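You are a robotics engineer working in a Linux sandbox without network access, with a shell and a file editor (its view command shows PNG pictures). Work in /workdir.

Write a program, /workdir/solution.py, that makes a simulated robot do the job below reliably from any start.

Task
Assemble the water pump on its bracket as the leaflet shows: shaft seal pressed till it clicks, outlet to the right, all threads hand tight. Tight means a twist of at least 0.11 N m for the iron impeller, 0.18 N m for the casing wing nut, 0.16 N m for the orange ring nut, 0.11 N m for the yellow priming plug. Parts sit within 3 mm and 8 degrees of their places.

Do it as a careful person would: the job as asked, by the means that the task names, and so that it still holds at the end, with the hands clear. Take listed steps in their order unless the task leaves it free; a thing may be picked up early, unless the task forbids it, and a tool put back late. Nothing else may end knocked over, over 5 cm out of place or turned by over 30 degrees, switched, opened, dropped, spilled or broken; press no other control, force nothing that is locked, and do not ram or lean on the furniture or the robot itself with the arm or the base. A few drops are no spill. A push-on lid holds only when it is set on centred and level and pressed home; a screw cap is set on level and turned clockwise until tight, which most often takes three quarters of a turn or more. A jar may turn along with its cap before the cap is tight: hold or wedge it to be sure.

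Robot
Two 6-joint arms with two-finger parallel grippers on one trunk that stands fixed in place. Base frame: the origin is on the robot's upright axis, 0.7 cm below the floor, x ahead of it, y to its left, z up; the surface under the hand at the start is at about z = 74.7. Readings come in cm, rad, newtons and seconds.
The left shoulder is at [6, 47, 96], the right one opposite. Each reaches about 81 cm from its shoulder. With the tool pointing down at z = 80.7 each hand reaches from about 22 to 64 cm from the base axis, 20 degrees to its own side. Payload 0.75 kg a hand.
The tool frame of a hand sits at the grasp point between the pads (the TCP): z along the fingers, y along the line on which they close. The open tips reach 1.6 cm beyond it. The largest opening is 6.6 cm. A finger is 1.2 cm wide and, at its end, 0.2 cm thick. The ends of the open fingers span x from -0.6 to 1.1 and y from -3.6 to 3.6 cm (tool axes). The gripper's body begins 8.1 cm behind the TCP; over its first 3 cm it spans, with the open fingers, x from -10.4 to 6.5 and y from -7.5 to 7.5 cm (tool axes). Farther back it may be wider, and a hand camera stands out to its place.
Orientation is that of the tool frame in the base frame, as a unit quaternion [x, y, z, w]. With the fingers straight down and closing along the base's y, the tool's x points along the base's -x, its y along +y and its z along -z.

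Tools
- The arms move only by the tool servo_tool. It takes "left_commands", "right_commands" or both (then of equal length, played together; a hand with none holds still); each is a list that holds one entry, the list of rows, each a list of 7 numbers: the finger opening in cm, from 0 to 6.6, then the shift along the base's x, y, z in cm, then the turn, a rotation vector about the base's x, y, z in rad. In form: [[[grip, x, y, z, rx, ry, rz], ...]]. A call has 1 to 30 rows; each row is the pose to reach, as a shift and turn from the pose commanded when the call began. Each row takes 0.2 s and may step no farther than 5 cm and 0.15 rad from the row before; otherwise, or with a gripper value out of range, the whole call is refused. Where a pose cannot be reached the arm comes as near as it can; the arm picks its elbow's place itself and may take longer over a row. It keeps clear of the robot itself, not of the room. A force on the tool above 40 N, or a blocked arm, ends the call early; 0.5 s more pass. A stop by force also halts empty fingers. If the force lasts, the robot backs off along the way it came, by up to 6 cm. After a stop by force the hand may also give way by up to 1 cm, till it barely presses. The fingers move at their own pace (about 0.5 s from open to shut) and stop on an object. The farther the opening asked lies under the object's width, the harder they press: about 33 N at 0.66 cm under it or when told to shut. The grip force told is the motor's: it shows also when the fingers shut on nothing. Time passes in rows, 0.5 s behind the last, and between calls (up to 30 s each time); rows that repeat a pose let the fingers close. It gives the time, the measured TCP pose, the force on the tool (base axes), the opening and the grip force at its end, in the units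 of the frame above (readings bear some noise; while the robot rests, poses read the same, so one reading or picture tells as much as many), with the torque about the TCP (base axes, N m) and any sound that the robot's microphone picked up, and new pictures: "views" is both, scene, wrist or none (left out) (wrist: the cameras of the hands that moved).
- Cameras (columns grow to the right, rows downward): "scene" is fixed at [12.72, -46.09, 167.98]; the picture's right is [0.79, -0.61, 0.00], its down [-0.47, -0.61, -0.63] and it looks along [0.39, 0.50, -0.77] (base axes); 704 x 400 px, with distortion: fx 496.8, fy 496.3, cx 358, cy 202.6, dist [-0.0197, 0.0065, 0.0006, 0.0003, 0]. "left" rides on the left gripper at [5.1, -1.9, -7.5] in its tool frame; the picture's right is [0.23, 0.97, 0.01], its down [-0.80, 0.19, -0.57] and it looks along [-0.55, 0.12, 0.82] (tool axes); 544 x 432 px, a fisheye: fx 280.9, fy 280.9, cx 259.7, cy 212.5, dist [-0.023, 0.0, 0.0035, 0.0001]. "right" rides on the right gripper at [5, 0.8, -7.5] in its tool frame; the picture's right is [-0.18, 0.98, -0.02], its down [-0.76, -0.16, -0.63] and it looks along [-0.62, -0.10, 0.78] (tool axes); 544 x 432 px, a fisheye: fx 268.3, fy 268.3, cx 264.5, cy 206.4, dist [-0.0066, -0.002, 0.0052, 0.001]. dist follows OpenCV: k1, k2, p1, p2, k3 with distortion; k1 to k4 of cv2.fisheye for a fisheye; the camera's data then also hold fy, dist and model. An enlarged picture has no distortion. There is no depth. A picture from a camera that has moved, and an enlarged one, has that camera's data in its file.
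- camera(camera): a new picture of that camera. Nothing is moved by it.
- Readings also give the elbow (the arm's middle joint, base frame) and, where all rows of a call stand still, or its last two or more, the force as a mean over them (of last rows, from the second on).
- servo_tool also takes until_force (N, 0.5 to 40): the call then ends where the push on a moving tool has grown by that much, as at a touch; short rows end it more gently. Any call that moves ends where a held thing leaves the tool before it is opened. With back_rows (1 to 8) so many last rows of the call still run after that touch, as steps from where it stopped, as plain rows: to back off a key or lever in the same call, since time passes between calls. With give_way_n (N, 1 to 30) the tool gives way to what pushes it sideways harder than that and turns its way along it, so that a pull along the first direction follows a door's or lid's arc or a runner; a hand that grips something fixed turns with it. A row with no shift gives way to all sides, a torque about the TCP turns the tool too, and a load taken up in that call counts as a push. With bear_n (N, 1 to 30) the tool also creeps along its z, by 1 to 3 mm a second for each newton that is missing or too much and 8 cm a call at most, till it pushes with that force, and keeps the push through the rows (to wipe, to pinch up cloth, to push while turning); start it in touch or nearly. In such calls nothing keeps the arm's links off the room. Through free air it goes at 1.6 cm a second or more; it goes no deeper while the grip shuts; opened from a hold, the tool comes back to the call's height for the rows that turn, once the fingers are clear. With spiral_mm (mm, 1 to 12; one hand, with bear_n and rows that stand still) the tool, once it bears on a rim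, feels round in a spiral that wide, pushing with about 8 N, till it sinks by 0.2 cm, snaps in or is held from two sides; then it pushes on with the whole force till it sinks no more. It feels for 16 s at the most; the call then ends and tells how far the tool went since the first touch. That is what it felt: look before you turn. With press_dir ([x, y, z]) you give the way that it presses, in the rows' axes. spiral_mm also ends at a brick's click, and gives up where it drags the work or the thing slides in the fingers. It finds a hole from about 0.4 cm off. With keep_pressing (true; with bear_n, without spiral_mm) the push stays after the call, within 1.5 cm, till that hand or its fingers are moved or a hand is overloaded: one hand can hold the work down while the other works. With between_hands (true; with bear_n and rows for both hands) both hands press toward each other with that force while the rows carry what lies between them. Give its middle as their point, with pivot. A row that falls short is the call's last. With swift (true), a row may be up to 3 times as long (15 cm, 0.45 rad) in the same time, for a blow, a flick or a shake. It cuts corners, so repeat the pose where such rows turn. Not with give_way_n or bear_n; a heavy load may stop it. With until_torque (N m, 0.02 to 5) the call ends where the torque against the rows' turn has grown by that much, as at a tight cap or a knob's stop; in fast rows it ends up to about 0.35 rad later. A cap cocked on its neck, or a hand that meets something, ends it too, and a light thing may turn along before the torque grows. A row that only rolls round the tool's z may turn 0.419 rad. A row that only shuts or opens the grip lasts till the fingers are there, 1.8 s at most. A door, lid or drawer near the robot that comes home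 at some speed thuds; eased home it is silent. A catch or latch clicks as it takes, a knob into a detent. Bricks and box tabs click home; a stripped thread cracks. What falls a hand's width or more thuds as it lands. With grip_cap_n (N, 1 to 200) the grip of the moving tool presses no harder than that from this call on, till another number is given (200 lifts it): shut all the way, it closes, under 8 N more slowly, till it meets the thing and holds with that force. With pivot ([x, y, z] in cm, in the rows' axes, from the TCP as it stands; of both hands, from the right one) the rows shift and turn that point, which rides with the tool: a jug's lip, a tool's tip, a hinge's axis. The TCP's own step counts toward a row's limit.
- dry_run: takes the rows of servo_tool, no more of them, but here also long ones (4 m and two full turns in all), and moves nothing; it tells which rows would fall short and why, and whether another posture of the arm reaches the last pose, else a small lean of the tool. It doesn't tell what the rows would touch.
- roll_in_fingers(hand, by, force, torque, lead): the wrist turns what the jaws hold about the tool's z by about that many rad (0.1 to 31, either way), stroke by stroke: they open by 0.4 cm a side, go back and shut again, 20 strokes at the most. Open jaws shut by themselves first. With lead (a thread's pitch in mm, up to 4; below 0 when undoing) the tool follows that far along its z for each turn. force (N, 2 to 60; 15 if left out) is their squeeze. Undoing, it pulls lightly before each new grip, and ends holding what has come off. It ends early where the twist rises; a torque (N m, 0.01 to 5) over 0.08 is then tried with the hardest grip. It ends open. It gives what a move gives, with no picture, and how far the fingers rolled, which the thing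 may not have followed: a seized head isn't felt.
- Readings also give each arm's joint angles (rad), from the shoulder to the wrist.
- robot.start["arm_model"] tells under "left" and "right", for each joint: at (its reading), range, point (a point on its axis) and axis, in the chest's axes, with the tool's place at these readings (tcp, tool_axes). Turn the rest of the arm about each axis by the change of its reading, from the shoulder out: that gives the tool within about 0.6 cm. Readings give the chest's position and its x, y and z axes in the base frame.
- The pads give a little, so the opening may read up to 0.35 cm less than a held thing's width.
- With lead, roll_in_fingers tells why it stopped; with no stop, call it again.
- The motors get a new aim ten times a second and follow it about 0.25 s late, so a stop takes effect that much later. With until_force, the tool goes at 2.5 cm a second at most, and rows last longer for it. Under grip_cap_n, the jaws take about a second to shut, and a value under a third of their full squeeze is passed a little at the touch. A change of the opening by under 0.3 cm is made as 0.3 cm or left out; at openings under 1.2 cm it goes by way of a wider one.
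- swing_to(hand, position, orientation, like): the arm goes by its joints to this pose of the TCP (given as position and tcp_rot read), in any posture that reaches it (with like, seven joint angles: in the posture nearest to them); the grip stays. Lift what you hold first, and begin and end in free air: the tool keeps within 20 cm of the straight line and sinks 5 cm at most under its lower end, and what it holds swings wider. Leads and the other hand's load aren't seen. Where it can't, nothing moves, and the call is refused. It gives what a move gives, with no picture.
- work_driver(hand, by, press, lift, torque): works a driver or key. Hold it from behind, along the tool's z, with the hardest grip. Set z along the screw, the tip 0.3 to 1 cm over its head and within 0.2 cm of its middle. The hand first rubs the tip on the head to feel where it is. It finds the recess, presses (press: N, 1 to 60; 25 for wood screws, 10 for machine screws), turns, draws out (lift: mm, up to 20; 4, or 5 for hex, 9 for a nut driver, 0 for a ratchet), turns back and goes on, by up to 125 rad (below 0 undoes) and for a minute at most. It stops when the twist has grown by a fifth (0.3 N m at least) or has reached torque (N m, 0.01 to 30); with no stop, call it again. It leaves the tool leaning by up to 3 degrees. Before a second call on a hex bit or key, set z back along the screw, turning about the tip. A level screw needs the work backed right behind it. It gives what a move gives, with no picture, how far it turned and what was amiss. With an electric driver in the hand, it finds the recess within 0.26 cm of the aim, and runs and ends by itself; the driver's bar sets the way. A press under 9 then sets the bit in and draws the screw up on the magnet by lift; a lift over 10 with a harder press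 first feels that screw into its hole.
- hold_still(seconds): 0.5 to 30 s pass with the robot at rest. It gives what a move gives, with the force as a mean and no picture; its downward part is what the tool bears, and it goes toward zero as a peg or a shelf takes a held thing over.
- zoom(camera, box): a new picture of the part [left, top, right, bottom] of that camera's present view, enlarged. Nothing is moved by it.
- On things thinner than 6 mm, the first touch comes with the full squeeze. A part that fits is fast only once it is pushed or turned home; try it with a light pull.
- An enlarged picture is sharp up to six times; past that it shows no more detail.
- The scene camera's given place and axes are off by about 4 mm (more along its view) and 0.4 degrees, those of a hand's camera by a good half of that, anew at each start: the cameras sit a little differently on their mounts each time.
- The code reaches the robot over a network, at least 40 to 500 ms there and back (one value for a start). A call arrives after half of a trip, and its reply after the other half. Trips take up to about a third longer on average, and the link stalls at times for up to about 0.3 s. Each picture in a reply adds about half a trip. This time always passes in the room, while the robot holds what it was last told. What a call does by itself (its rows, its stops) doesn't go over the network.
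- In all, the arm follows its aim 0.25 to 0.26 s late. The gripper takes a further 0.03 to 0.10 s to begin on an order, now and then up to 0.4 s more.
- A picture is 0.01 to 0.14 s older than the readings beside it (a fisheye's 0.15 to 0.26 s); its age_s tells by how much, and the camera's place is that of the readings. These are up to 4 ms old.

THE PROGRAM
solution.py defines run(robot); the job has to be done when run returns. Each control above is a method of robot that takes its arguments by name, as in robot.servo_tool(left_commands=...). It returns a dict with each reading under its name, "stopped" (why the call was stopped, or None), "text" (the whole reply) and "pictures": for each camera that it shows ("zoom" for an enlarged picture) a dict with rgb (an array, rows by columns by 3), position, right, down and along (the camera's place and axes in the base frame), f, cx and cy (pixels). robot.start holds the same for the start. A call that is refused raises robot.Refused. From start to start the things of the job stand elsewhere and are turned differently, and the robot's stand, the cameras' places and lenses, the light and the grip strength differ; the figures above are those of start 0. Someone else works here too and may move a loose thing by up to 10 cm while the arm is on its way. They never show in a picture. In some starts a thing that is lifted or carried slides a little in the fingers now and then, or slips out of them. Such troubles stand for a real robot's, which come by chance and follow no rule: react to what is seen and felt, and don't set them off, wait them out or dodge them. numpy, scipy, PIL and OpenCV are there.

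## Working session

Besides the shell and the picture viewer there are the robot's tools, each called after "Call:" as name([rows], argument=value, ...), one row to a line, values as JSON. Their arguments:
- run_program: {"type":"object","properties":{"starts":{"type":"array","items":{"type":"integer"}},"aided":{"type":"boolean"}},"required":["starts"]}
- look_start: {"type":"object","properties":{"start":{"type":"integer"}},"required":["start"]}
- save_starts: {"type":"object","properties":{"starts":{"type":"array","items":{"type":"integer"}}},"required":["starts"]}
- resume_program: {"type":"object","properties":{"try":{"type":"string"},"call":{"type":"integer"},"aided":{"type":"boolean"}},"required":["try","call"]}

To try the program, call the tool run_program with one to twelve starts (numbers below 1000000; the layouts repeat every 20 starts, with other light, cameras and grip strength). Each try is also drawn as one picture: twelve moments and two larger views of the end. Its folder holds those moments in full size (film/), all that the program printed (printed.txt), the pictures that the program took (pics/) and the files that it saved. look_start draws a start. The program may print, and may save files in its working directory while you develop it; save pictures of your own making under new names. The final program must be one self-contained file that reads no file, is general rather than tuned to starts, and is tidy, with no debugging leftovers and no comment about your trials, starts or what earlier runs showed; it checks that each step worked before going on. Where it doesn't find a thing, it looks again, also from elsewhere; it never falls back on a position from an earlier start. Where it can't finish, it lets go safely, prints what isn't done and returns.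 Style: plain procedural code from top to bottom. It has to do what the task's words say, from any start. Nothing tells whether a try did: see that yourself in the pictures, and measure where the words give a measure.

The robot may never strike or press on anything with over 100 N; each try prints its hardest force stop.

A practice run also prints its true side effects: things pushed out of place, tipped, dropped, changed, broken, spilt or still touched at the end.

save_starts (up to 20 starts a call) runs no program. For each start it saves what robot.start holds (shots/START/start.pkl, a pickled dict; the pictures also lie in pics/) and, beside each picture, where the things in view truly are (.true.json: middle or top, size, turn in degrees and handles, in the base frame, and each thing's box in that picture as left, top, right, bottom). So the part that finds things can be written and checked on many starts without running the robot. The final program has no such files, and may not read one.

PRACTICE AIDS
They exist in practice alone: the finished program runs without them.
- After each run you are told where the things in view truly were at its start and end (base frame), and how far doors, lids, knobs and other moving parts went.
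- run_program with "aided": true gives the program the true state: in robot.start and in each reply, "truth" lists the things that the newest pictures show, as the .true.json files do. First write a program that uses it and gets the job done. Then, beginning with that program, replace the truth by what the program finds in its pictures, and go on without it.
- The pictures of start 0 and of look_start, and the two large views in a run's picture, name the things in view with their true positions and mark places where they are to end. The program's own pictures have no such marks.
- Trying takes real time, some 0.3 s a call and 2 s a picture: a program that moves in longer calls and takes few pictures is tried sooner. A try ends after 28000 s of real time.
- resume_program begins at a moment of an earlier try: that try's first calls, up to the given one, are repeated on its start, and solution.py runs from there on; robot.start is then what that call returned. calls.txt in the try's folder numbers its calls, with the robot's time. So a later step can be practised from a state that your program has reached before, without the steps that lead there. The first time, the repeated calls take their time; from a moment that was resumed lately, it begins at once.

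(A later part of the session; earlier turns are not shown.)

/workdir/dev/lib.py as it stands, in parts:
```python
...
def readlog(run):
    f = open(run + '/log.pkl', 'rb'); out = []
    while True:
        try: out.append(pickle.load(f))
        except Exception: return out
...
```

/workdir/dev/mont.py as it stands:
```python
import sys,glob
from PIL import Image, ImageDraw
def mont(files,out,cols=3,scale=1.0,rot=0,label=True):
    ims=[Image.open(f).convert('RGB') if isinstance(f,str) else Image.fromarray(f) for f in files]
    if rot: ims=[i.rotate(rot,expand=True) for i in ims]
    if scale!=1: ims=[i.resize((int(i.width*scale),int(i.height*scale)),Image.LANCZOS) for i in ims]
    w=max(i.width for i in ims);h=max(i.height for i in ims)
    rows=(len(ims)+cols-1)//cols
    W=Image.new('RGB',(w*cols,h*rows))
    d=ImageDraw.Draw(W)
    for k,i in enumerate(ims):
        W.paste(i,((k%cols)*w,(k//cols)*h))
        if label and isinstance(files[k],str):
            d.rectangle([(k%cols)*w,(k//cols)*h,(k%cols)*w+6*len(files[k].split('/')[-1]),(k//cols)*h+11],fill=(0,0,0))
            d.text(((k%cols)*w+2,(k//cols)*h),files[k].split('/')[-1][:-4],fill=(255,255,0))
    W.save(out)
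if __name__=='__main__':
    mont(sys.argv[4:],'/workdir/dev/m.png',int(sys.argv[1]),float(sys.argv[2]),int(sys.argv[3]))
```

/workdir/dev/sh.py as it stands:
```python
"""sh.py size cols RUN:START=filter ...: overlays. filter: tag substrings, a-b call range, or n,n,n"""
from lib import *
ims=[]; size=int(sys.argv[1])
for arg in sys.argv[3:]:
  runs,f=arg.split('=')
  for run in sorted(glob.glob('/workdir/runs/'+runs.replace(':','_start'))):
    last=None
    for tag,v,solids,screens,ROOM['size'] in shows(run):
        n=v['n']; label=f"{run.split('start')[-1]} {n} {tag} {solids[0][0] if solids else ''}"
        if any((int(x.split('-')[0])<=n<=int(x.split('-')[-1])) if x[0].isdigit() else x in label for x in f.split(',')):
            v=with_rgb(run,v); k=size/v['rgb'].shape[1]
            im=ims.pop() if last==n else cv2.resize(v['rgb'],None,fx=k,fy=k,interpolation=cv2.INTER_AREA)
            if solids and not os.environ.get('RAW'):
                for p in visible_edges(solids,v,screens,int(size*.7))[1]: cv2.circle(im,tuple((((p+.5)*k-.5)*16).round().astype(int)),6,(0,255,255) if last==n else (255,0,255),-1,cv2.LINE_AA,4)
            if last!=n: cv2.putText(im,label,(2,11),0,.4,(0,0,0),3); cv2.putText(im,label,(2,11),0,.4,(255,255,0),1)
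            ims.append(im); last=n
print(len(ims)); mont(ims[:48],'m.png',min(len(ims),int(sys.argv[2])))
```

```bash
cd /workdir/dev; awk 'NR%3==0{print $4,$13,$14,$15}' /tmp/vm.txt | head -14 | tr '\n' ';'; echo; ./lg '023:*' 'SETBACK|SEATED|nudge' '' 95 | grep -v 'neck ring has turned' | cut -c1-95; n=$(./lg '023:17' 'STATE neck' | sed -n 2p | cut -d' ' -f1); ./lg '023:17' . $n-$((n+60)) 140
```

```text
3498804 12 1 87;2498072 16 1 82;1654040 48 1 51;1699032 5 1 94;1754584 6 1 93;1739624 6 2 86;1566832 15 2 76;-----io----   ;1650856 5 2 85;1780400 11 1 87;2625152 4 1 95;3036076 3 1 92;3090340 5 1 92;3754960 2 0 97;
== 023_start11
271 SEATED seal [-.9 1. 0 0 -.1 -.6] ([48.1, 7.6, 78.5], 167.0, 0)
310 SEATED shim [-1.8 .9 0 -.1 -.4 -.4] ([48.0, 7.6, 79.2], -48.0, 0)
330 SETBACK the left arm has not got to its goal: (left hand): F 40 N 
332 SETBACK the left arm has not got to its goal: (left hand): F 40 N 
603 SEATED impeller [.1 -.1 0 -.4 .2 .8] ([48.1, 7.6, 80.7], 40.0, 0)
633 SETBACK the gasket is not seen in the fingers
1034 SETBACK the gasket does not go on
1169 SEATED gasket [-.3 -.2 0 -.1 -.3 0 ] ([48.0, 7.6, 78.1], -67.0, 0)
1225 SEATED diffuser [-.3 -.3 0 .4 -.2 1.3] ([48.1, 7.6, 80.5], 149.0, 0)
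== 023_start13
275 SEATED seal [.1 1.2 0 -.2 0 -.3] ([55.4, -10.1, 77.1], 136.0, 0)
313 SEATED shim [.3 -.4 0 .4 .6 0 ] ([55.4, -10.0, 77.8], -122.0, 0)
462 SEATED impeller [.2 -.1 0 -.3 -.4 .5] ([55.4, -10.1, 79.2], -180.0, 0)
486 SETBACK the gasket is not seen in the fingers
772 SETBACK the gasket is not seen in the fingers
780 SEATED gasket [.2 .1 0 .3 -.2 -.3] ([55.4, -10.1, 76.6], -46.0, 0)
868 SEATED diffuser [.5 0 0 .5 .3 .9] ([55.4, -10.0, 79.0], -94.0, 0)
1269 SETBACK the right arm has not got to its goal: (right hand): the held thing left the tool
== 023_start15
252 SEATED seal [.5 .6 0 .1 .1 -.5] ([54.5, 4.3, 78.4], 2.0, 0)
591 SETBACK the shim does not go on
649 SEATED shim [0 -.2 0 -.2 -.4 .2] ([54.5, 4.3, 79.0], 7.0, 0)
863 SEATED impeller [-.1 .2 0 0 .5 .6] ([54.5, 4.3, 80.4], 135.0, 0)
918 SETBACK the gasket is not seen in the fingers
1100 SEATED gasket [.1 -.3 0 .3 .3 .2] ([54.5, 4.4, 77.9], -119.0, 0)
1144 SEATED diffuser [.1 -.6 0 .1 -.6 .8] ([54.5, 4.3, 80.2], 169.0, 0)
1560 SETBACK the left arm has not got to its goal: (left hand): the held thing left the tool
== 023_start17
290 SEATED seal [.1 1. 0 -.3 -.1 -.2] ([52.4, -2.7, 78.3], -127.0, 0)
328 SEATED shim [.2 0 0 .2 .1 .4] ([52.5, -2.7, 79.0], -39.0, 0)
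536 SEATED impeller [-.1 -.2 0 -.5 -.1 .7] ([52.4, -2.7, 80.4], -123.0, 0)
698 SEATED gasket [1.9 .4 0 -.6 -1.8 2. ] ([52.4, -2.9, 78.2], -135.0, 3)
712 nudge right [-.57 -1.85 0 ] 1.36 [.24 .18 -1.63]
718 SEATED gasket [.6 .1 0 .3 .3 -.2] ([52.5, -2.7, 77.9], -134.0, 0)
770 SEATED diffuser [.4 -.4 0 .3 .3 .9] ([52.5, -2.7, 80.2], 124.0, 0)
== 023_start3
332 SEATED seal [.6 1. 0 -.1 0 -.5] ([51.5, -19.1, 78.4], 16.0, 0)
375 SEATED shim [-1.7 -.9 0 -.4 -.4 .3] ([51.5, -19.1, 79.0], -73.0, 0)
529 SEATED impeller [0 -.2 0 -.4 .1 .7] ([51.5, -19.1, 80.4], 172.0, 0)
594 SEATED gasket [0 -.7 0 .1 -.3 .6] ([51.5, -19.1, 77.9], -86.0, 0)
693 SEATED diffuser [.3 -.5 0 -.5 0 1. ] ([51.5, -19.1, 80.2], 63.0, 0)
932 SETBACK the neck ring is not to be seen
== 023_start6
282 SEATED seal [.1 1.3 0 -.4 -.1 0 ] ([49.8, -6.6, 76.9], 177.0, 0)
324 SEATED shim [1.2 -1.7 0 -.4 -.3 .4] ([49.8, -6.6, 77.6], -159.0, 0)
514 SEATED impeller [.1 -.3 0 -.4 0 .6] ([49.8, -6.6, 79.0], -168.0, 0)
576 SEATED gasket [.6 .1 0 -.1 -.7 .3] ([49.8, -6.6, 76.5], -68.0, 0)
636 SEATED diffuser [.6 -.1 0 .4 .5 1.3] ([49.9, -6.5, 78.9], 137.0, 0)
948 SETBACK the neck ring is not seen in the fingers
== 023_start8
294 SEATED seal [-.3 .3 0 0 -.6 -.2] ([52.4, -.6, 78.2], -9.0, 0)
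352 SEATED shim [-.1 -.1 0 .1 -.1 -.3] ([52.4, -.6, 78.9], -68.0, 0)
520 SEATED impeller [-.1 -.3 0 -.4 .2 .4] ([52.4, -.6, 80.3], 39.0, 0)
587 SEATED gasket [.7 .5 0 -.2 -.8 1.1] ([52.4, -.6, 77.8], -120.0, 0)
629 SEATED diffuser [.1 -.7 0 .5 -.3 .8] ([52.4, -.6, 80.2], -11.0, 0)
653 SETBACK the neck ring is not seen in the fingers
969 SETBACK the neck ring is not seen in the fingers
== 023_start17
770 SEATED diffuser [.4 -.4 0 .3 .3 .9] ([52.5, -2.7, 80.2], 124.0, 0)
770 STATE neck ring mount
770 plan neck ring .00 ('left', True, ([34., 34.]), (.6)) 3.16 
773 sight neck ring [-.29 -.16 0 .81 .1 -3.06] .02
778 sight neck ring [-.11 .19 0 -.75 -.19 2.99] -.08
786 at grip .10 [-.45 -.66 -.48] 13.50
787 !! (left hand): the held thing left the tool
787 gap .31 .62 3.40
789 watch [-4.7 -2.5 3.3 -1.6 5.4 .7] -.12 -.03
789 SETBACK the neck ring has turned in the fingers
803 inspect neck ring [30.42 4.56 .12] tilt 1.66 .00
803 STATE neck ring mount
803 plan neck ring .00 ('right', True, ([36., 34.]), (.6)) 2.93 
806 sight neck ring [-.04 -2.52 -.02 .2 -.38 -3.77] .05
812 sight neck ring [-.45 .33 -.01 -.98 -1.25 2.33] -.02
823 at grip .14 [-1.03 .08 -.9 ] 7.70
824 gap .34 .62 3.90
826 watch [-5.1 -2.8 3.5 1.1 3.6 -2.6] -.11 -.02
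826 SETBACK the neck ring has turned in the fingers
```

```bash
cd /workdir/dev; ./lg '023:11' . 310-400 150 | head -30; ./lg '023:11' . 603-1170 135 | grep -v aligned | awk 'NR<32 || NR>62' | head -64
```

```text
== 023_start11
310 SEATED shim [-1.8 .9 0 -.1 -.4 -.4] ([48.0, 7.6, 79.2], -48.0, 0)
310 STATE impeller mount
310 plan impeller .00 ('left', True, ([29., 23.]), (2.0)) 2.95 
314 sight impeller [-.14 .1 -.01 -.08 0 -.12] -.05
320 sight impeller [.02 .17 -.02 -.3 .24 .13] -.10
326 at grip -.10 [.93 -.48 1.49] 4.70
327 gap 1.89 1.96 33.10
329 watch [-.6 -19.5 .4 -5.9 -.6 3. ] -.24 -.05
330 !! (left hand): F 40 N 
330 SETBACK the left arm has not got to its goal: (left hand): F 40 N 
332 !! (left hand): F 40 N 
332 SETBACK the left arm has not got to its goal: (left hand): F 40 N 
337 inspect impeller [54.05 3.57 3.58] tilt 2.29 -.40
341 inspect impeller [53.85 4.25 3.89] tilt .65 -.43
341 STATE impeller find_again
== 023_start11
603 SEATED impeller [.1 -.1 0 -.4 .2 .8] ([48.1, 7.6, 80.7], 40.0, 0)
603 STATE gasket mount
603 plan gasket .00 ('right', True, ([34., 34.]), (.6)) 4.34 
606 sight gasket [.62 .97 0 -.28 -.43 -.56] .06
612 sight gasket [.12 -.06 0 .06 .17 -.23] .07
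626 at grip .20 [-1.31 1.05 -1.46] 8.10
627 gap .61 .61 32.90
630 watch [0 0 0 -1.6 -2.3 1.2] .04 sway [-.1 .1 -.3] off [-.9 -.6 -1.2 13.4 -10.3 44.3]
632 !! (right hand): the held thing left the tool
633 watch [0 0 0 .9 -4.7 -.6] -.33 .10
633 SETBACK the gasket is not seen in the fingers
638 inspect gasket [46.41 8.4 6.13] tilt 1.24 -.39
642 inspect gasket [46.9 8.47 6.3 ] tilt 14.54 -.30
642 STATE gasket find_again
764 inspect gasket [49.98 7.07 4.36] tilt 20.41 .02
764 STATE gasket mount
764 plan gasket .00 ('left', True, ([14., 34.]), (.6)) 3.38 
766 sight gasket [-1.23 -.01 .32 1.28 -.44 -.88] .06
771 sight gasket [-.03 .21 .06 -.22 .03 -.72] .07
780 at grip .01 [-.01 -.36 .37] 2.40
781 gap .58 .61 33.20
784 watch [0 0 0 -.2 -.5 .2] .03 sway [-.2 .7 -.3] off [.2 -.2 .2 2.2 -1.9 39.1]
789 watch [0 0 0 -6.7 2.4 4.6] -.07 sway [-.2 1. -.1] off [0 0 0 7.2 4.5 25. ]
808 down [-1.5 -2.4 -8.2] [-.6, 3.4, 4.5]
809 watch [0 0 0 4.8 -1. -3.2] -.01 sway [-.9 .5 -.2] off [-.2 0 .1 -3. .4 8.6]
814 watch [0 0 0 -.3 .2 .2] .05 sway [-.6 .8 -.1] off [-1.3 .3 -.8 -1.3 -.6 11.8]
816 down [.2 -.6 -9.3] [7.0, -9.8, -6.0]
817 watch [0 0 0 1.2 -.4 -.8] .09 sway [-.6 .9 -.2] off [-1.3 0 -1.1 -2.4 -.5 10.5]
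823 watch [0 0 0 -1.6 .2 1.1] .02 sway [-.6 .6 0 ] off [-1.1 .1 -.6 1.3 1. 14.2]
835 down [.7 -.1 -8.5] [7.4, -10.0, -5.1]
1020 watch [0 0 0 .1 -.1 -.1] .04 sway [-.5 .7 -.4] off [-1.2 .2 -.6 -2. -2. 13.3]
1033 down [.6 1.2 -9.1] [1.4, -18.1, -2.4]
1034 watch [0 0 0 -.5 .2 .3] .06 sway [-.3 1. -.4] off [-1.8 -.6 -1. -1.2 -1.4 10.7]
1034 SETBACK the gasket does not go on
1035 !! (left hand): the held thing left the tool
1040 inspect gasket [47.46 8.84 6.29] tilt 6.88 -.14
1044 inspect gasket [48.88 7.9 6.43] tilt 1.77 -.40
1044 STATE gasket find_again
1166 inspect gasket [48.21 8. 3.41] tilt .25 .12
1166 STATE gasket mount
1169 SEATED gasket [-.3 -.2 0 -.1 -.3 0 ] ([48.0, 7.6, 78.1], -67.0, 0)
1169 STATE diffuser mount
1169 plan diffuser .00 ('left', True, ([12., 11.]), (3.1)) .40 
```

```bash
cd /workdir/dev; ./lg '023:13' . 462-780 135 | grep -v aligned | head -44; ./lg '023:15' . 863-1100 135 | grep -v aligned | head -30
```

```text
== 023_start13
462 SEATED impeller [.2 -.1 0 -.3 -.4 .5] ([55.4, -10.1, 79.2], -180.0, 0)
462 STATE gasket mount
462 plan gasket .00 ('right', True, ([11., 11.]), (.6)) 1.93 
464 sight gasket [.7 .11 .01 -.66 -.35 -1.5 ] .08
471 sight gasket [0 .11 0 .54 -.11 1.23] .06
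482 at grip .14 [.3 .31 -.89] 10.00
483 gap .61 .60 32.60
484 !! (right hand): the held thing left the tool
486 watch [0 0 0 2.1 4.9 -.5] -.34 .18
486 SETBACK the gasket is not seen in the fingers
491 inspect gasket [55.27 -9.47 8.01] tilt 3.51 -.44
494 inspect gasket [55.19 -10.05 7.87] tilt 11.33 -.30
494 STATE gasket find_again
616 inspect gasket [62.63 -29.1 1.84] tilt 1.06 .09
616 STATE gasket mount
616 plan gasket .00 ('right', True, ([12., 11.]), (.6)) 1.89 
618 sight gasket [.73 .02 .01 .13 -.04 -.32] .13
623 sight gasket [-.25 .01 0 -.33 -.35 .17] .11
633 at grip .20 [-.24 .28 -1.54] 9.10
634 gap .61 .60 32.80
637 watch [0 0 0 -.7 -1.3 .1] .06 sway [-.2 .5 -.5] off [-.1 0 .3 1.4 .6 39.2]
640 watch [0 0 0 -.5 -6.2 .1] -.06 sway [-.2 .5 -.5] off [-.1 .1 -.2 5.7 -3. 25.5]
660 down [-1.5 -.2 -9.1] [1.4, 1.9, 3.7]
661 watch [0 0 0 -1. 5.1 .2] .05 sway [-.1 .3 -.5] off [.3 -.2 0 -2.9 3.2 9.2]
668 watch [0 0 0 -.2 -2.3 .1] -.07 sway [-.1 .2 -1. ] off [.9 -.9 -.1 2.7 -.8 11.9]
676 down [-.1 -.5 -9.4] [9.1, 7.4, -3.0]
677 watch [0 0 0 .3 2.8 -.1] .03 sway [-.4 .2 -.6] off [.7 -.9 -.1 -2.3 1.1 9.6]
682 watch [0 0 0 -3.1 .7 .7] -.09 sway [-1. .2 -1.7] off [.7 -.7 -.2 .2 2.9 14.6]
694 down [-1.3 -.5 -8.9] [14.4, 9.6, -2.5]
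695 watch [0 0 0 2.6 -.7 -.6] .02 sway [-.2 .2 -.6] off [1. -.8 -.3 .2 -2.4 8.2]
699 watch [0 0 0 -2.1 1.1 .4] -.08 sway [-.3 .2 -.4] off [.2 .1 .1 .6 2.8 11.7]
708 down [-.6 .5 -9.4] [19.6, 14.8, -2.1]
709 watch [0 0 0 .7 -.5 -.1] .05 sway [-.6 .2 -.6] off [-.1 .3 .1 1.2 -1.2 9.4]
718 watch [0 0 0 -3.2 .2 .7] -.09 sway [-.4 .1 -.5] off [.7 -.6 -.6 1.5 1.1 11.5]
724 !! (right hand): F 40 N 
735 down [-.9 0 -8.3] [3.9, 4.6, 2.1]
736 watch [0 0 0 2.7 -.3 -.5] .04 sway [-.1 .3 -.6] off [-.1 -.4 -.1 -.1 -3.1 8.7]
747 !! (right hand): F 40 N 
748 watch [0 0 0 -2. -2.1 .4] -.07 sway [-.4 .1 -.2] off [.2 -.2 -.5 7.2 -3.5 25.8]
756 down [-3.5 2.9 -8.9] [22.2, 9.5, -2.2]
757 watch [0 0 0 .8 2.4 -.2] -.01 sway [-.6 .2 -.8] off [-.1 .2 -.4 1.1 -3.3 9.3]
764 !! (right hand): F 40 N 
765 watch [0 0 0 -1.2 -5.2 .3] -.17 sway [-.4 0 0 ] off [.5 -.7 -.3 12.7 -3.8 35.2]
== 023_start15
863 SEATED impeller [-.1 .2 0 0 .5 .6] ([54.5, 4.3, 80.4], 135.0, 0)
863 STATE gasket mount
863 plan gasket .00 ('right', True, ([40., 40]), (.6)) 5.22 
866 sight gasket [.6 -.52 0 .73 -.66 -.57] .06
871 sight gasket [.03 -.07 0 .37 .05 .21] .05
878 at grip .03 [-.67 -.87 .2 ] 4.80
879 gap .59 .58 33.00
882 watch [0 0 0 -.3 2. .3] -.01 sway [.1 -.1 0 ] off [0 .2 -.1 -2.1 .2 38.2]
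885 watch [0 0 0 -.1 -.5 .1] -.06 sway [-.1 -.3 -.2] off [-.2 .1 .1 .1 -.8 23.4]
900 down [1.6 .6 -8.3] [-3.7, -3.8, 2.0]
901 watch [0 0 0 -3.6 -1.7 3. ] -.12 sway [.4 .8 1.4] off [-.2 .2 .3 2.4 0 6.7]
909 watch [0 0 0 -1.5 -2.5 1.3] -.22 sway [0 0 -.8] off [1.1 -1. 0 3. .1 11.5]
917 down [-.8 .4 -8.5] [6.7, 5.3, -1.8]
918 watch [0 0 0 1.6 -4.6 -1.4] -.21 .55
918 SETBACK the gasket is not seen in the fingers
932 inspect gasket [28.46 13.2 .06] tilt 6.08 -.31
936 inspect gasket [28.68 13.05 .63] tilt 9.11 -.18
936 STATE gasket find_again
1058 inspect gasket [28.73 12.51 .09] tilt .13 .18
1058 STATE gasket mount
1058 plan gasket .00 ('left', True, ([17., 17.]), (.6)) 2.89 
1060 sight gasket [-.23 -.25 0 .04 .52 -.14] .18
1067 sight gasket [.06 .15 0 -.2 -.29 0 ] .16
1073 at grip .10 [.76 -.47 -.52] 8.10
1074 gap .56 .58 33.00
1077 watch [0 0 0 0 -.5 0 ] -.17 sway [-.4 -1. -.2] off [.1 .3 0 -.7 .3 35.2]
1080 watch [0 0 0 -2.1 .7 -.6] .12 sway [-.5 -.8 .1] off [.3 .3 -.2 -2.5 -1.5 22.4]
1095 down [.2 .5 -8.6] [-.2, .0, 4.2]
1096 watch [0 0 0 .8 -.3 .2] .07 sway [-.6 -1.2 -.3] off [-.1 .1 -.2 .5 .3 9.1]
```

```bash
cd /workdir/dev; python3 sh.py 325 4 023:13=637-682 023:15=882-918 023:11=630,789,809,817,1034; python3 - <<'E'
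from lib import *
for s,a,b in ((13,634,712),(15,879,920),(11,781,836)):
    print(s, end=': ')
    for n,name,args,r in readlog(f'/workdir/runs/023_start{s}')[1:]:
        if a<=n<=b and r.get('truth'):
            for t in r['truth']:
                if 'gasket' in t['name']: print(n,t['centre'],t.get('tilt'),t.get('foot_top_z'),end='; ')
    print()
E
```

```text
16
13: 634 [62.7, -30.1, 75.3] 1 [74.8, 75.7]; 635 [63.0, -29.9, 77.4] 10 [76.4, 78.4]; 636 [55.5, -10.0, 79.8] 14 [78.5, 81.1]; 637 [55.5, -10.0, 79.8] 14 [78.5, 81.1]; 638 [55.3, -10.2, 78.5] 14 [77.2, 79.8]; 639 [55.3, -10.2, 78.4] 14 [77.1, 79.8]; 640 [55.3, -10.2, 78.4] 14 [77.1, 79.8]; 641 [54.9, -9.8, 78.4] 15 [77.0, 79.8]; 642 [54.7, -9.8, 78.4] 15 [77.0, 79.8]; 643 [54.7, -9.6, 78.5] 10 [77.3, 79.7]; 644 [54.7, -9.6, 78.5] 10 [77.3, 79.7]; 645 [54.7, -9.8, 78.4] 17 [76.9, 79.9]; 646 [54.9, -10.1, 78.4] 7 [77.0, 79.8]; 647 [55.0, -10.0, 78.8] 5 [78.0, 79.6]; 648 [54.9, -9.8, 78.5] 7 [77.6, 79.5]; 649 [54.8, -9.7, 78.5] 7 [77.6, 79.5]; 650 [54.7, -9.6, 78.5] 6 [77.7, 79.3]; 651 [54.7, -9.6, 78.4] 6 [77.6, 79.3]; 652 [54.7, -9.6, 78.3] 7 [77.3, 79.3]; 653 [54.7, -9.7, 78.1] 9 [77.0, 79.3]; 654 [54.9, -9.9, 77.9] 12 [76.8, 79.0]; 655 [54.8, -9.8, 77.8] 10 [76.7, 79.0]; 656 [54.8, -9.8, 77.9] 7 [76.8, 79.0]; 657 [54.8, -9.8, 77.7] 7 [76.6, 78.9]; 658 [55.0, -9.7, 77.5] 5 [76.8, 78.2]; 659 [55.0, -9.7, 77.5] 5 [76.8, 78.1]; 660 [55.0, -9.7, 77.4] 5 [76.8, 78.1]; 661 [55.0, -9.7, 77.4] 5 [76.8, 78.1]; 662 [55.3, -10.0, 78.0] 13 [76.8, 79.3]; 663 [55.4, -10.1, 78.1] 14 [76.8, 79.4]; 664 [55.3, -10.2, 77.9] 12 [76.8, 79.0]; 665 [55.3, -10.1, 77.8] 10 [76.9, 78.7]; 666 [55.3, -10.1, 77.7] 10 [76.7, 78.7]; 667 [55.3, -10.1, 77.5] 8 [76.8, 78.3]; 668 [55.3, -10.1, 77.5] 7 [76.8, 78.3]; 669 [55.0, -10.0, 77.4] 5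 [76.8, 78.0]; 670 [55.0, -10.0, 77.5] 4 [76.9, 78.1]; 671 [55.1, -10.1, 77.7] 7 [76.9, 78.4]; 672 [55.1, -10.0, 77.5] 6 [76.8, 78.2]; 673 [55.1, -10.0, 77.5] 6 [76.8, 78.2]; 674 [55.1, -9.9, 77.5] 6 [76.8, 78.2]; 675 [55.1, -9.9, 77.5] 5 [76.8, 78.1]; 676 [55.1, -9.9, 77.4] 5 [76.8, 78.1]; 677 [55.1, -9.9, 77.4] 5 [76.8, 78.1]; 678 [55.3, -10.2, 78.0] 13 [76.8, 79.3]; 679 [55.3, -10.2, 78.1] 13 [76.8, 79.3]; 680 [55.3, -10.1, 78.0] 13 [76.8, 79.1]; 681 [55.2, -10.1, 77.6] 8 [76.8, 78.5]; 682 [55.2, -10.1, 77.6] 8 [76.8, 78.5]; 683 [55.2, -10.2, 77.7] 8 [76.9, 78.5]; 684 [55.2, -10.4, 77.5] 5 [76.8, 78.2]; 685 [55.2, -10.5, 77.5] 5 [76.9, 78.2]; 686 [55.2, -10.4, 77.6] 7 [76.9, 78.4]; 687 [55.3, -10.4, 77.4] 5 [76.7, 78.1]; 688 [55.3, -10.4, 77.4] 8 [76.7, 78.1]; 689 [55.4, -10.3, 77.3] 6 [76.6, 78.1]; 690 [55.4, -10.4, 77.3] 10 [76.5, 78.0]; 691 [55.4, -10.4, 77.3] 10 [76.5, 78.0]; 692 [55.4, -10.4, 77.3] 10 [76.5, 78.0]; 693 [55.4, -10.3, 77.3] 7 [76.5, 78.0]; 694 [55.4, -10.3, 77.2] 7 [76.5, 77.9]; 695 [55.4, -10.3, 77.2] 7 [76.5, 77.9]; 696 [55.4, -10.3, 77.5] 10 [76.5, 78.5]; 697 [55.4, -10.1, 77.5] 10 [76.5, 78.4]; 698 [55.4, -10.1, 77.4] 11 [76.5, 78.4]; 699 [55.4, -10.1, 77.4] 11 [76.5, 78.4]; 700 [55.4, -10.1, 77.4] 12 [76.5, 78.4]; 701 [55.4, -10.1, 77.4] 10 [76.5, 78.3]; 702 [55.4, -10.1, 77.4] 9 [76.5, 78.3]; 703 [55.5, -10.1, 77.4] 9 [76.5, 78.3]; 704 [55.5, -10.1, 77.4] 9 [76.5, 78.3]; 705 [55.5, -10.2, 77.3] 7 [76.5, 78.2]; 706 [55.5, -10.2, 77.3] 6 [76.5, 78.1]; 707 [55.5, -10.2, 77.4] 7 [76.5, 78.2]; 708 [55.5, -10.2, 77.3] 7 [76.5, 78.2]; 709 [55.5, -10.2, 77.3] 7 [76.5, 78.2]; 710 [55.5, -10.1, 78.0] 18 [76.5, 79.6]; 711 [55.5, -10.1, 78.0] 17 [76.5, 79.5]; 712 [55.5, -10.1, 78.0] 17 [76.5, 79.5]; 
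15: 879 [62.0, -15.7, 76.5] 1 [76.1, 76.9]; 880 [62.3, -15.6, 78.7] 12 [77.7, 79.6]; 881 [54.3, 4.2, 81.0] 13 [79.9, 82.1]; 882 [54.3, 4.2, 81.0] 13 [79.9, 82.0]; 883 [54.4, 4.1, 79.8] 12 [78.8, 80.9]; 884 [54.5, 4.1, 79.5] 12 [78.5, 80.6]; 885 [54.5, 4.1, 79.5] 12 [78.5, 80.6]; 886 [54.5, 4.3, 79.7] 12 [78.6, 80.7]; 887 [54.7, 4.2, 79.7] 13 [78.6, 80.7]; 888 [54.3, 4.0, 79.4] 12 [78.4, 80.5]; 889 [54.3, 4.1, 79.5] 12 [78.5, 80.5]; 890 [54.4, 4.1, 79.5] 12 [78.4, 80.5]; 891 [54.4, 4.1, 79.3] 12 [78.3, 80.3]; 892 [54.5, 4.2, 79.1] 12 [78.1, 80.2]; 893 [54.6, 4.3, 79.2] 12 [78.2, 80.2]; 894 [54.4, 4.2, 79.1] 11 [78.1, 80.0]; 895 [54.4, 4.2, 79.1] 11 [78.1, 80.0]; 896 [54.5, 4.1, 79.1] 11 [78.1, 80.0]; 897 [54.5, 4.1, 79.1] 11 [78.1, 80.0]; 898 [54.5, 4.1, 79.0] 9 [78.1, 79.8]; 899 [54.4, 4.1, 78.9] 8 [78.2, 79.6]; 900 [54.2, 4.1, 78.6] 4 [78.0, 79.1]; 901 [54.1, 4.0, 78.6] 9 [78.0, 79.3]; 902 [54.2, 4.1, 79.0] 11 [78.1, 80.0]; 903 [54.0, 4.0, 79.2] 5 [78.5, 80.0]; 904 [53.9, 3.9, 79.3] 11 [78.5, 80.1]; 905 [53.9, 4.1, 79.1] 10 [78.2, 80.0]; 906 [53.9, 4.1, 78.9] 12 [78.0, 79.9]; 907 [53.9, 4.1, 78.8] 15 [77.8, 79.9]; 908 [53.9, 4.1, 78.8] 18 [77.7, 79.9]; 909 [53.9, 4.1, 78.8] 18 [77.7, 79.9]; 910 [53.7, 4.0, 78.9] 26 [77.7, 80.1]; 911 [53.7, 3.9, 79.0] 26 [77.7, 80.2]; 912 [53.7, 3.9, 79.1] 28 [77.7, 80.4]; 913 [53.7, 3.9, 79.0] 25 [77.7, 80.3]; 914 [53.7, 3.9, 79.1] 24 [77.7, 80.5]; 915 [53.7, 3.9, 79.1] 25 [77.7, 80.5]; 916 [53.7, 3.9, 79.1] 26 [77.7, 80.5]; 917 [53.7, 3.9, 79.1] 26 [77.7, 80.5]; 918 [53.7, 3.9, 79.1] 26 [77.7, 80.5]; 919 [53.6, 3.7, 80.1] 15 [78.6, 81.7]; 920 [29.1, 12.2, 75.4] 9 [74.6, 76.2]; 
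11: 781 [50.1, 6.6, 79.1] 18 [77.0, 81.2]; 782 [50.1, 6.6, 81.0] 23 [78.8, 83.1]; 783 [48.3, 7.7, 81.1] 14 [80.0, 82.3]; 784 [48.3, 7.7, 81.1] 14 [80.0, 82.3]; 785 [48.1, 7.9, 80.3] 13 [79.2, 81.5]; 786 [48.1, 7.9, 80.0] 13 [78.9, 81.1]; 787 [48.1, 7.8, 79.9] 13 [78.8, 81.0]; 788 [48.1, 7.9, 79.7] 13 [78.6, 80.8]; 789 [48.1, 7.9, 79.7] 13 [78.6, 80.8]; 790 [47.6, 7.7, 79.5] 13 [78.4, 80.6]; 791 [47.6, 7.7, 79.6] 13 [78.5, 80.7]; 792 [47.6, 7.6, 79.8] 12 [78.7, 80.8]; 793 [47.6, 7.6, 79.8] 12 [78.7, 80.8]; 794 [47.3, 6.9, 79.8] 3 [78.5, 81.0]; 795 [47.2, 7.0, 79.5] 2 [78.2, 80.7]; 796 [47.4, 7.4, 79.5] 12 [78.2, 80.8]; 797 [47.4, 7.6, 79.5] 16 [78.3, 80.8]; 798 [47.5, 7.6, 79.5] 15 [78.3, 80.7]; 799 [47.6, 7.5, 79.5] 14 [78.3, 80.7]; 800 [47.6, 7.5, 79.4] 13 [78.3, 80.5]; 801 [47.5, 7.5, 79.5] 6 [78.7, 80.4]; 802 [47.6, 7.5, 79.5] 5 [78.7, 80.3]; 803 [47.6, 7.5, 79.5] 5 [78.7, 80.3]; 804 [47.6, 7.6, 79.4] 2 [78.7, 80.1]; 805 [47.6, 7.6, 79.2] 3 [78.7, 79.7]; 806 [47.6, 7.6, 79.0] 2 [78.6, 79.4]; 807 [47.6, 7.6, 78.9] 2 [78.5, 79.3]; 808 [47.6, 7.6, 78.8] 2 [78.4, 79.2]; 809 [47.6, 7.6, 78.8] 2 [78.4, 79.2]; 810 [47.8, 7.6, 79.1] 9 [78.3, 79.9]; 811 [48.0, 7.5, 79.0] 10 [78.1, 79.9]; 812 [47.9, 7.6, 78.9] 8 [78.2, 79.6]; 813 [47.8, 7.5, 78.8] 7 [78.2, 79.4]; 814 [47.8, 7.5, 78.8] 7 [78.2, 79.5]; 815 [47.8, 7.5, 78.8] 7 [78.2, 79.5]; 816 [47.8, 7.6, 78.8] 5 [78.3, 79.3]; 817 [47.8, 7.6, 78.8] 5 [78.3, 79.3]; 818 [48.2, 7.8, 79.3] 12 [78.3, 80.2]; 819 [48.1, 7.6, 79.2] 11 [78.2, 80.1]; 820 [47.9, 7.7, 79.1] 9 [78.3, 79.8]; 821 [48.0, 7.5, 79.0] 10 [78.1, 79.8]; 822 [48.0, 7.7, 79.0] 8 [78.3, 79.7]; 823 [48.0, 7.7, 79.0] 8 [78.3, 79.7]; 824 [47.9, 7.7, 79.0] 7 [78.3, 79.6]; 825 [47.7, 7.5, 78.9] 8 [78.2, 79.6]; 826 [47.9, 7.5, 78.9] 9 [78.2, 79.7]; 827 [47.8, 7.6, 78.9] 7 [78.3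, 79.6]; 828 [47.7, 7.6, 78.9] 7 [78.3, 79.5]; 829 [47.7, 7.6, 79.0] 7 [78.3, 79.6]; 830 [47.8, 7.5, 78.9] 8 [78.2, 79.7]; 831 [47.9, 7.4, 78.9] 10 [78.0, 79.7]; 832 [47.8, 7.5, 78.9] 8 [78.1, 79.6]; 833 [47.8, 7.5, 78.9] 7 [78.2, 79.5]; 834 [47.8, 7.5, 78.9] 7 [78.2, 79.5]; 835 [47.7, 7.5, 78.8] 5 [78.3, 79.3]; 836 [47.7, 7.5, 78.8] 5 [78.3, 79.3]; 
```

View /workdir/dev/m.png

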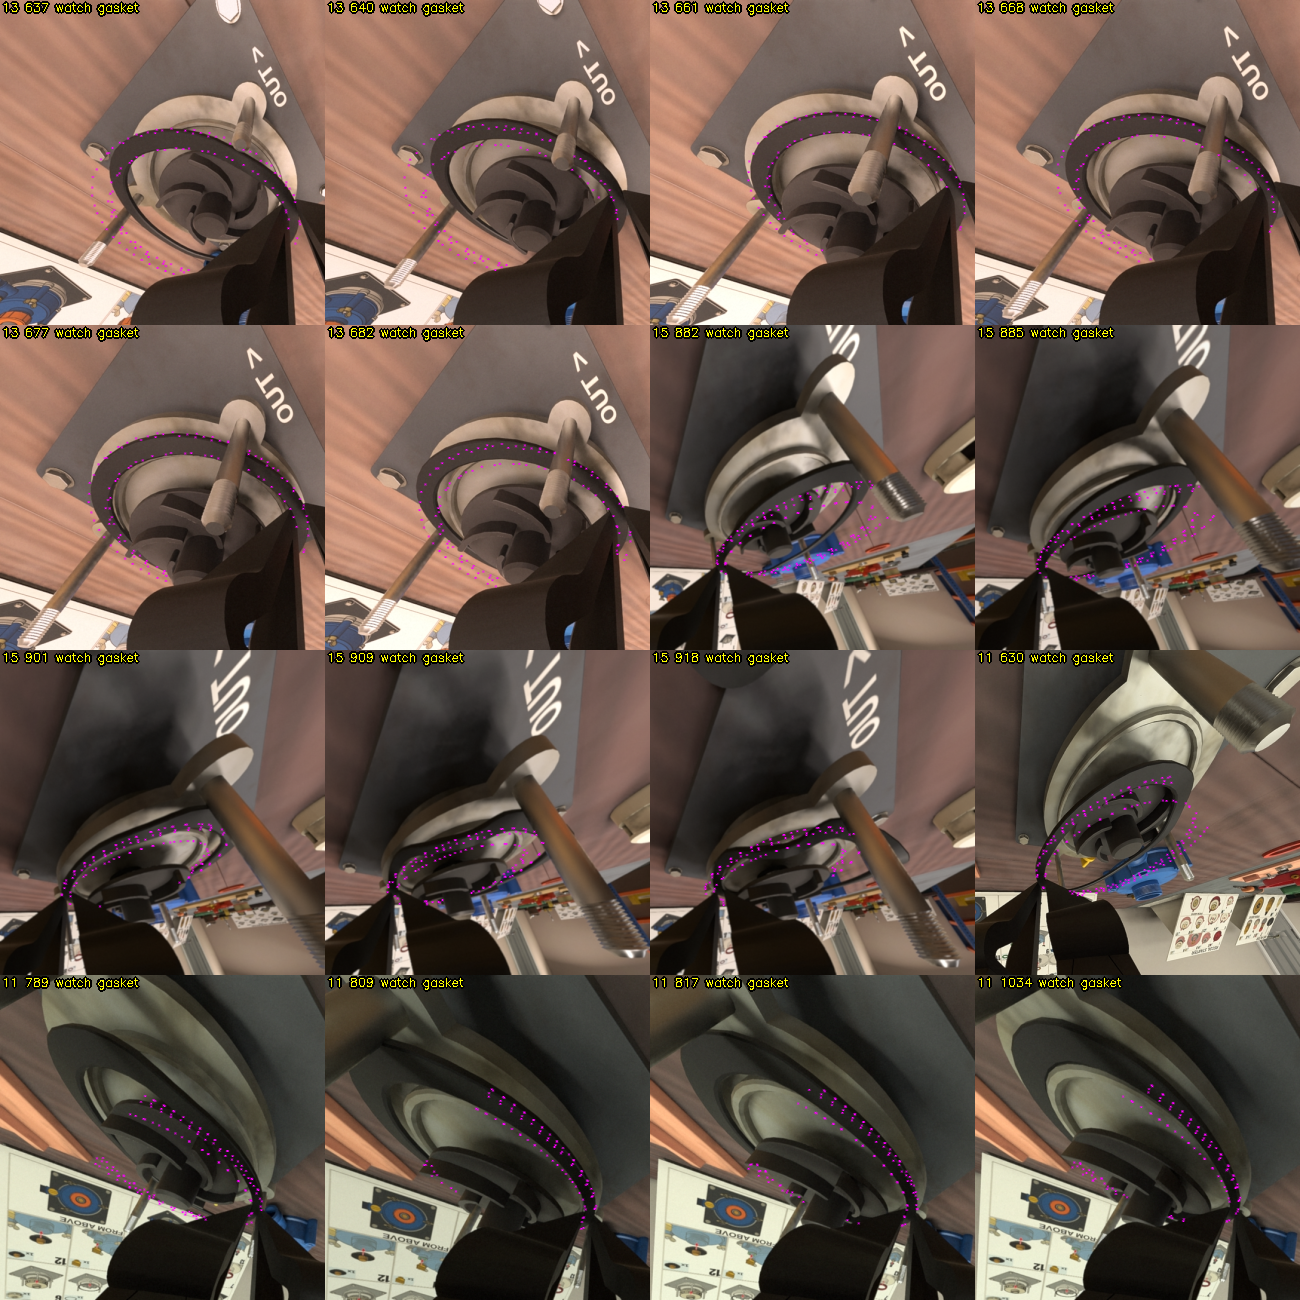

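```bash
cd /workdir/dev; ./lg '023:15' . 252-650 135 | awk 'NR<22 || NR>60' | head -44; ./lg '023:*' '^press' '' 20 | tr '\n' ';'; python3 sh.py 260 5 023:15=268-335,600-650
```

```text
== 023_start15
252 SEATED seal [.5 .6 0 .1 .1 -.5] ([54.5, 4.3, 78.4], 2.0, 0)
252 STATE shim mount
252 plan shim .00 ('right', True, ([40., 40]), (2.2)) 5.51 
254 sight shim [.29 .98 0 .38 -.96 .01] .14
258 sight shim [.4 -.5 -.01 -.02 -.12 -.04] .15
262 at grip -.34 [1.63 .63 5.36] 4.00
263 gap 2.01 2.15 33.10
265 watch [.1 .6 .1 .1 -1.6 .3] .11 -.05
268 watch [.6 -.6 .5 -.2 -.1 .3] .06 sway [.1 -1.3 -.6] off [.6 1.5 -.3 -2.1 -.9 27.3]
270 watch [-.3 .2 -.3 0 0 0 ] .06 sway [-.2 -1. -1.1] off [-1.1 .2 0 -1.8 -3. 13.8]
278 aligned [-.2 -.5 -1.8]
284 down [-.7 -.5 -6.7] [.3, 2.3, 7.7]
285 watch [.1 -.4 .1 0 0 -.1] .09 sway [0 -1.2 -.8] off [0 .1 0 .4 .6 6.4]
287 watch [-.1 .5 -.1 -.1 0 .1] .09 sway [-.2 -1. -1. ] off [0 -.4 -.2 .4 .6 9.8]
292 aligned [0 .3 -2.7]
305 down [-1. -.4 -6.5] [6.0, 9.3, 11.6]
306 watch [-.2 -1.6 -.2 .1 0 -.2] .09 sway [.2 -1. -.9] off [2.2 -.3 2.1 .6 .1 6.4]
315 watch [.2 -.3 .2 0 0 0 ] .06 sway [-.1 -1. -.3] off [2. .3 1. -.4 .2 9.2]
323 aligned [.5 .7 -2.5]
339 down [-.7 -.4 -5.9] [-10.3, -12.1, 15.2]
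557 aligned [-.8 -.3 -3.8]
570 down [.6 -.1 -6. ] [-4.3, -8.3, 15.4]
571 watch [-1.3 .8 -1.4 1.5 0 1.2] .07 sway [.1 -1. -.7] off [-.8 -1.8 .4 -.2 -.3 6.6]
578 watch [.1 .1 .1 0 -.1 .3] .11 sway [.3 -1.2 -.7] off [1.3 -.2 1.3 .5 .3 10 ]
586 aligned [1.1 -.5 -.7]
590 down [1. -1. -6.5] [-11.3, -7.2, 9.4]
591 watch [.1 -.2 .1 0 0 -.1] .11 sway [.2 -.9 -.8] off [-.1 .3 -.4 .5 .4 6.8]
591 SETBACK the shim does not go on
607 inspect shim [29.02 13.73 .06] tilt .23 .10
607 STATE shim mount
607 plan shim .00 ('left', True, ([23., 23.]), (2.2)) 2.21 
610 sight shim [-.1 .3 0 .25 -1.17 .29] .12
615 sight shim [-.01 .04 0 -.16 -.03 -.5 ] .11
625 at grip .29 [-1.07 .33 -.9 ] 9.70
626 gap 1.95 2.15 32.90
628 watch [.1 -.2 0 -.1 .3 -.1] .12 -.02
630 watch [0 0 0 0 0 0] .11 sway [-.1 .5 -.1] off [.2 0 -.2 -.7 -1.7 26.8]
634 watch [-.1 .1 0 0 0 0 ] .13 sway [0 .4 -.4] off [.3 .1 .2 .4 1.1 16.6]
636 aligned [-.2 .1 -1. ]
645 down [-.1 .6 0 ] [3.2, -2.7, 4.4]
646 watch [0 0 0 .1 0 -.3] .00 sway [0 .4 -.1] off [-.2 .1 -.4 -.1 -.5 -.1]
649 SEATED shim [0 -.2 0 -.2 -.4 .2] ([54.5, 4.3, 79.0], 7.0, 0)
649 STATE impeller mount
== 023_start11;268 press 20 snap [4;== 023_start13;272 press 20 snap [5;== 023_start15;249 press 20 snap [5;== 023_start17;278 press 20 [52.55,;281 press 20 [52.54,;284 press 23 [52.56,;287 press 23 snap [5;== 023_start3;329 press 20 snap [5;== 023_start6;279 press 20 snap [5;== 023_start8;285 press 20 [51.81,;288 press 20 [51.78,;291 press 23 snap [5;14
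```

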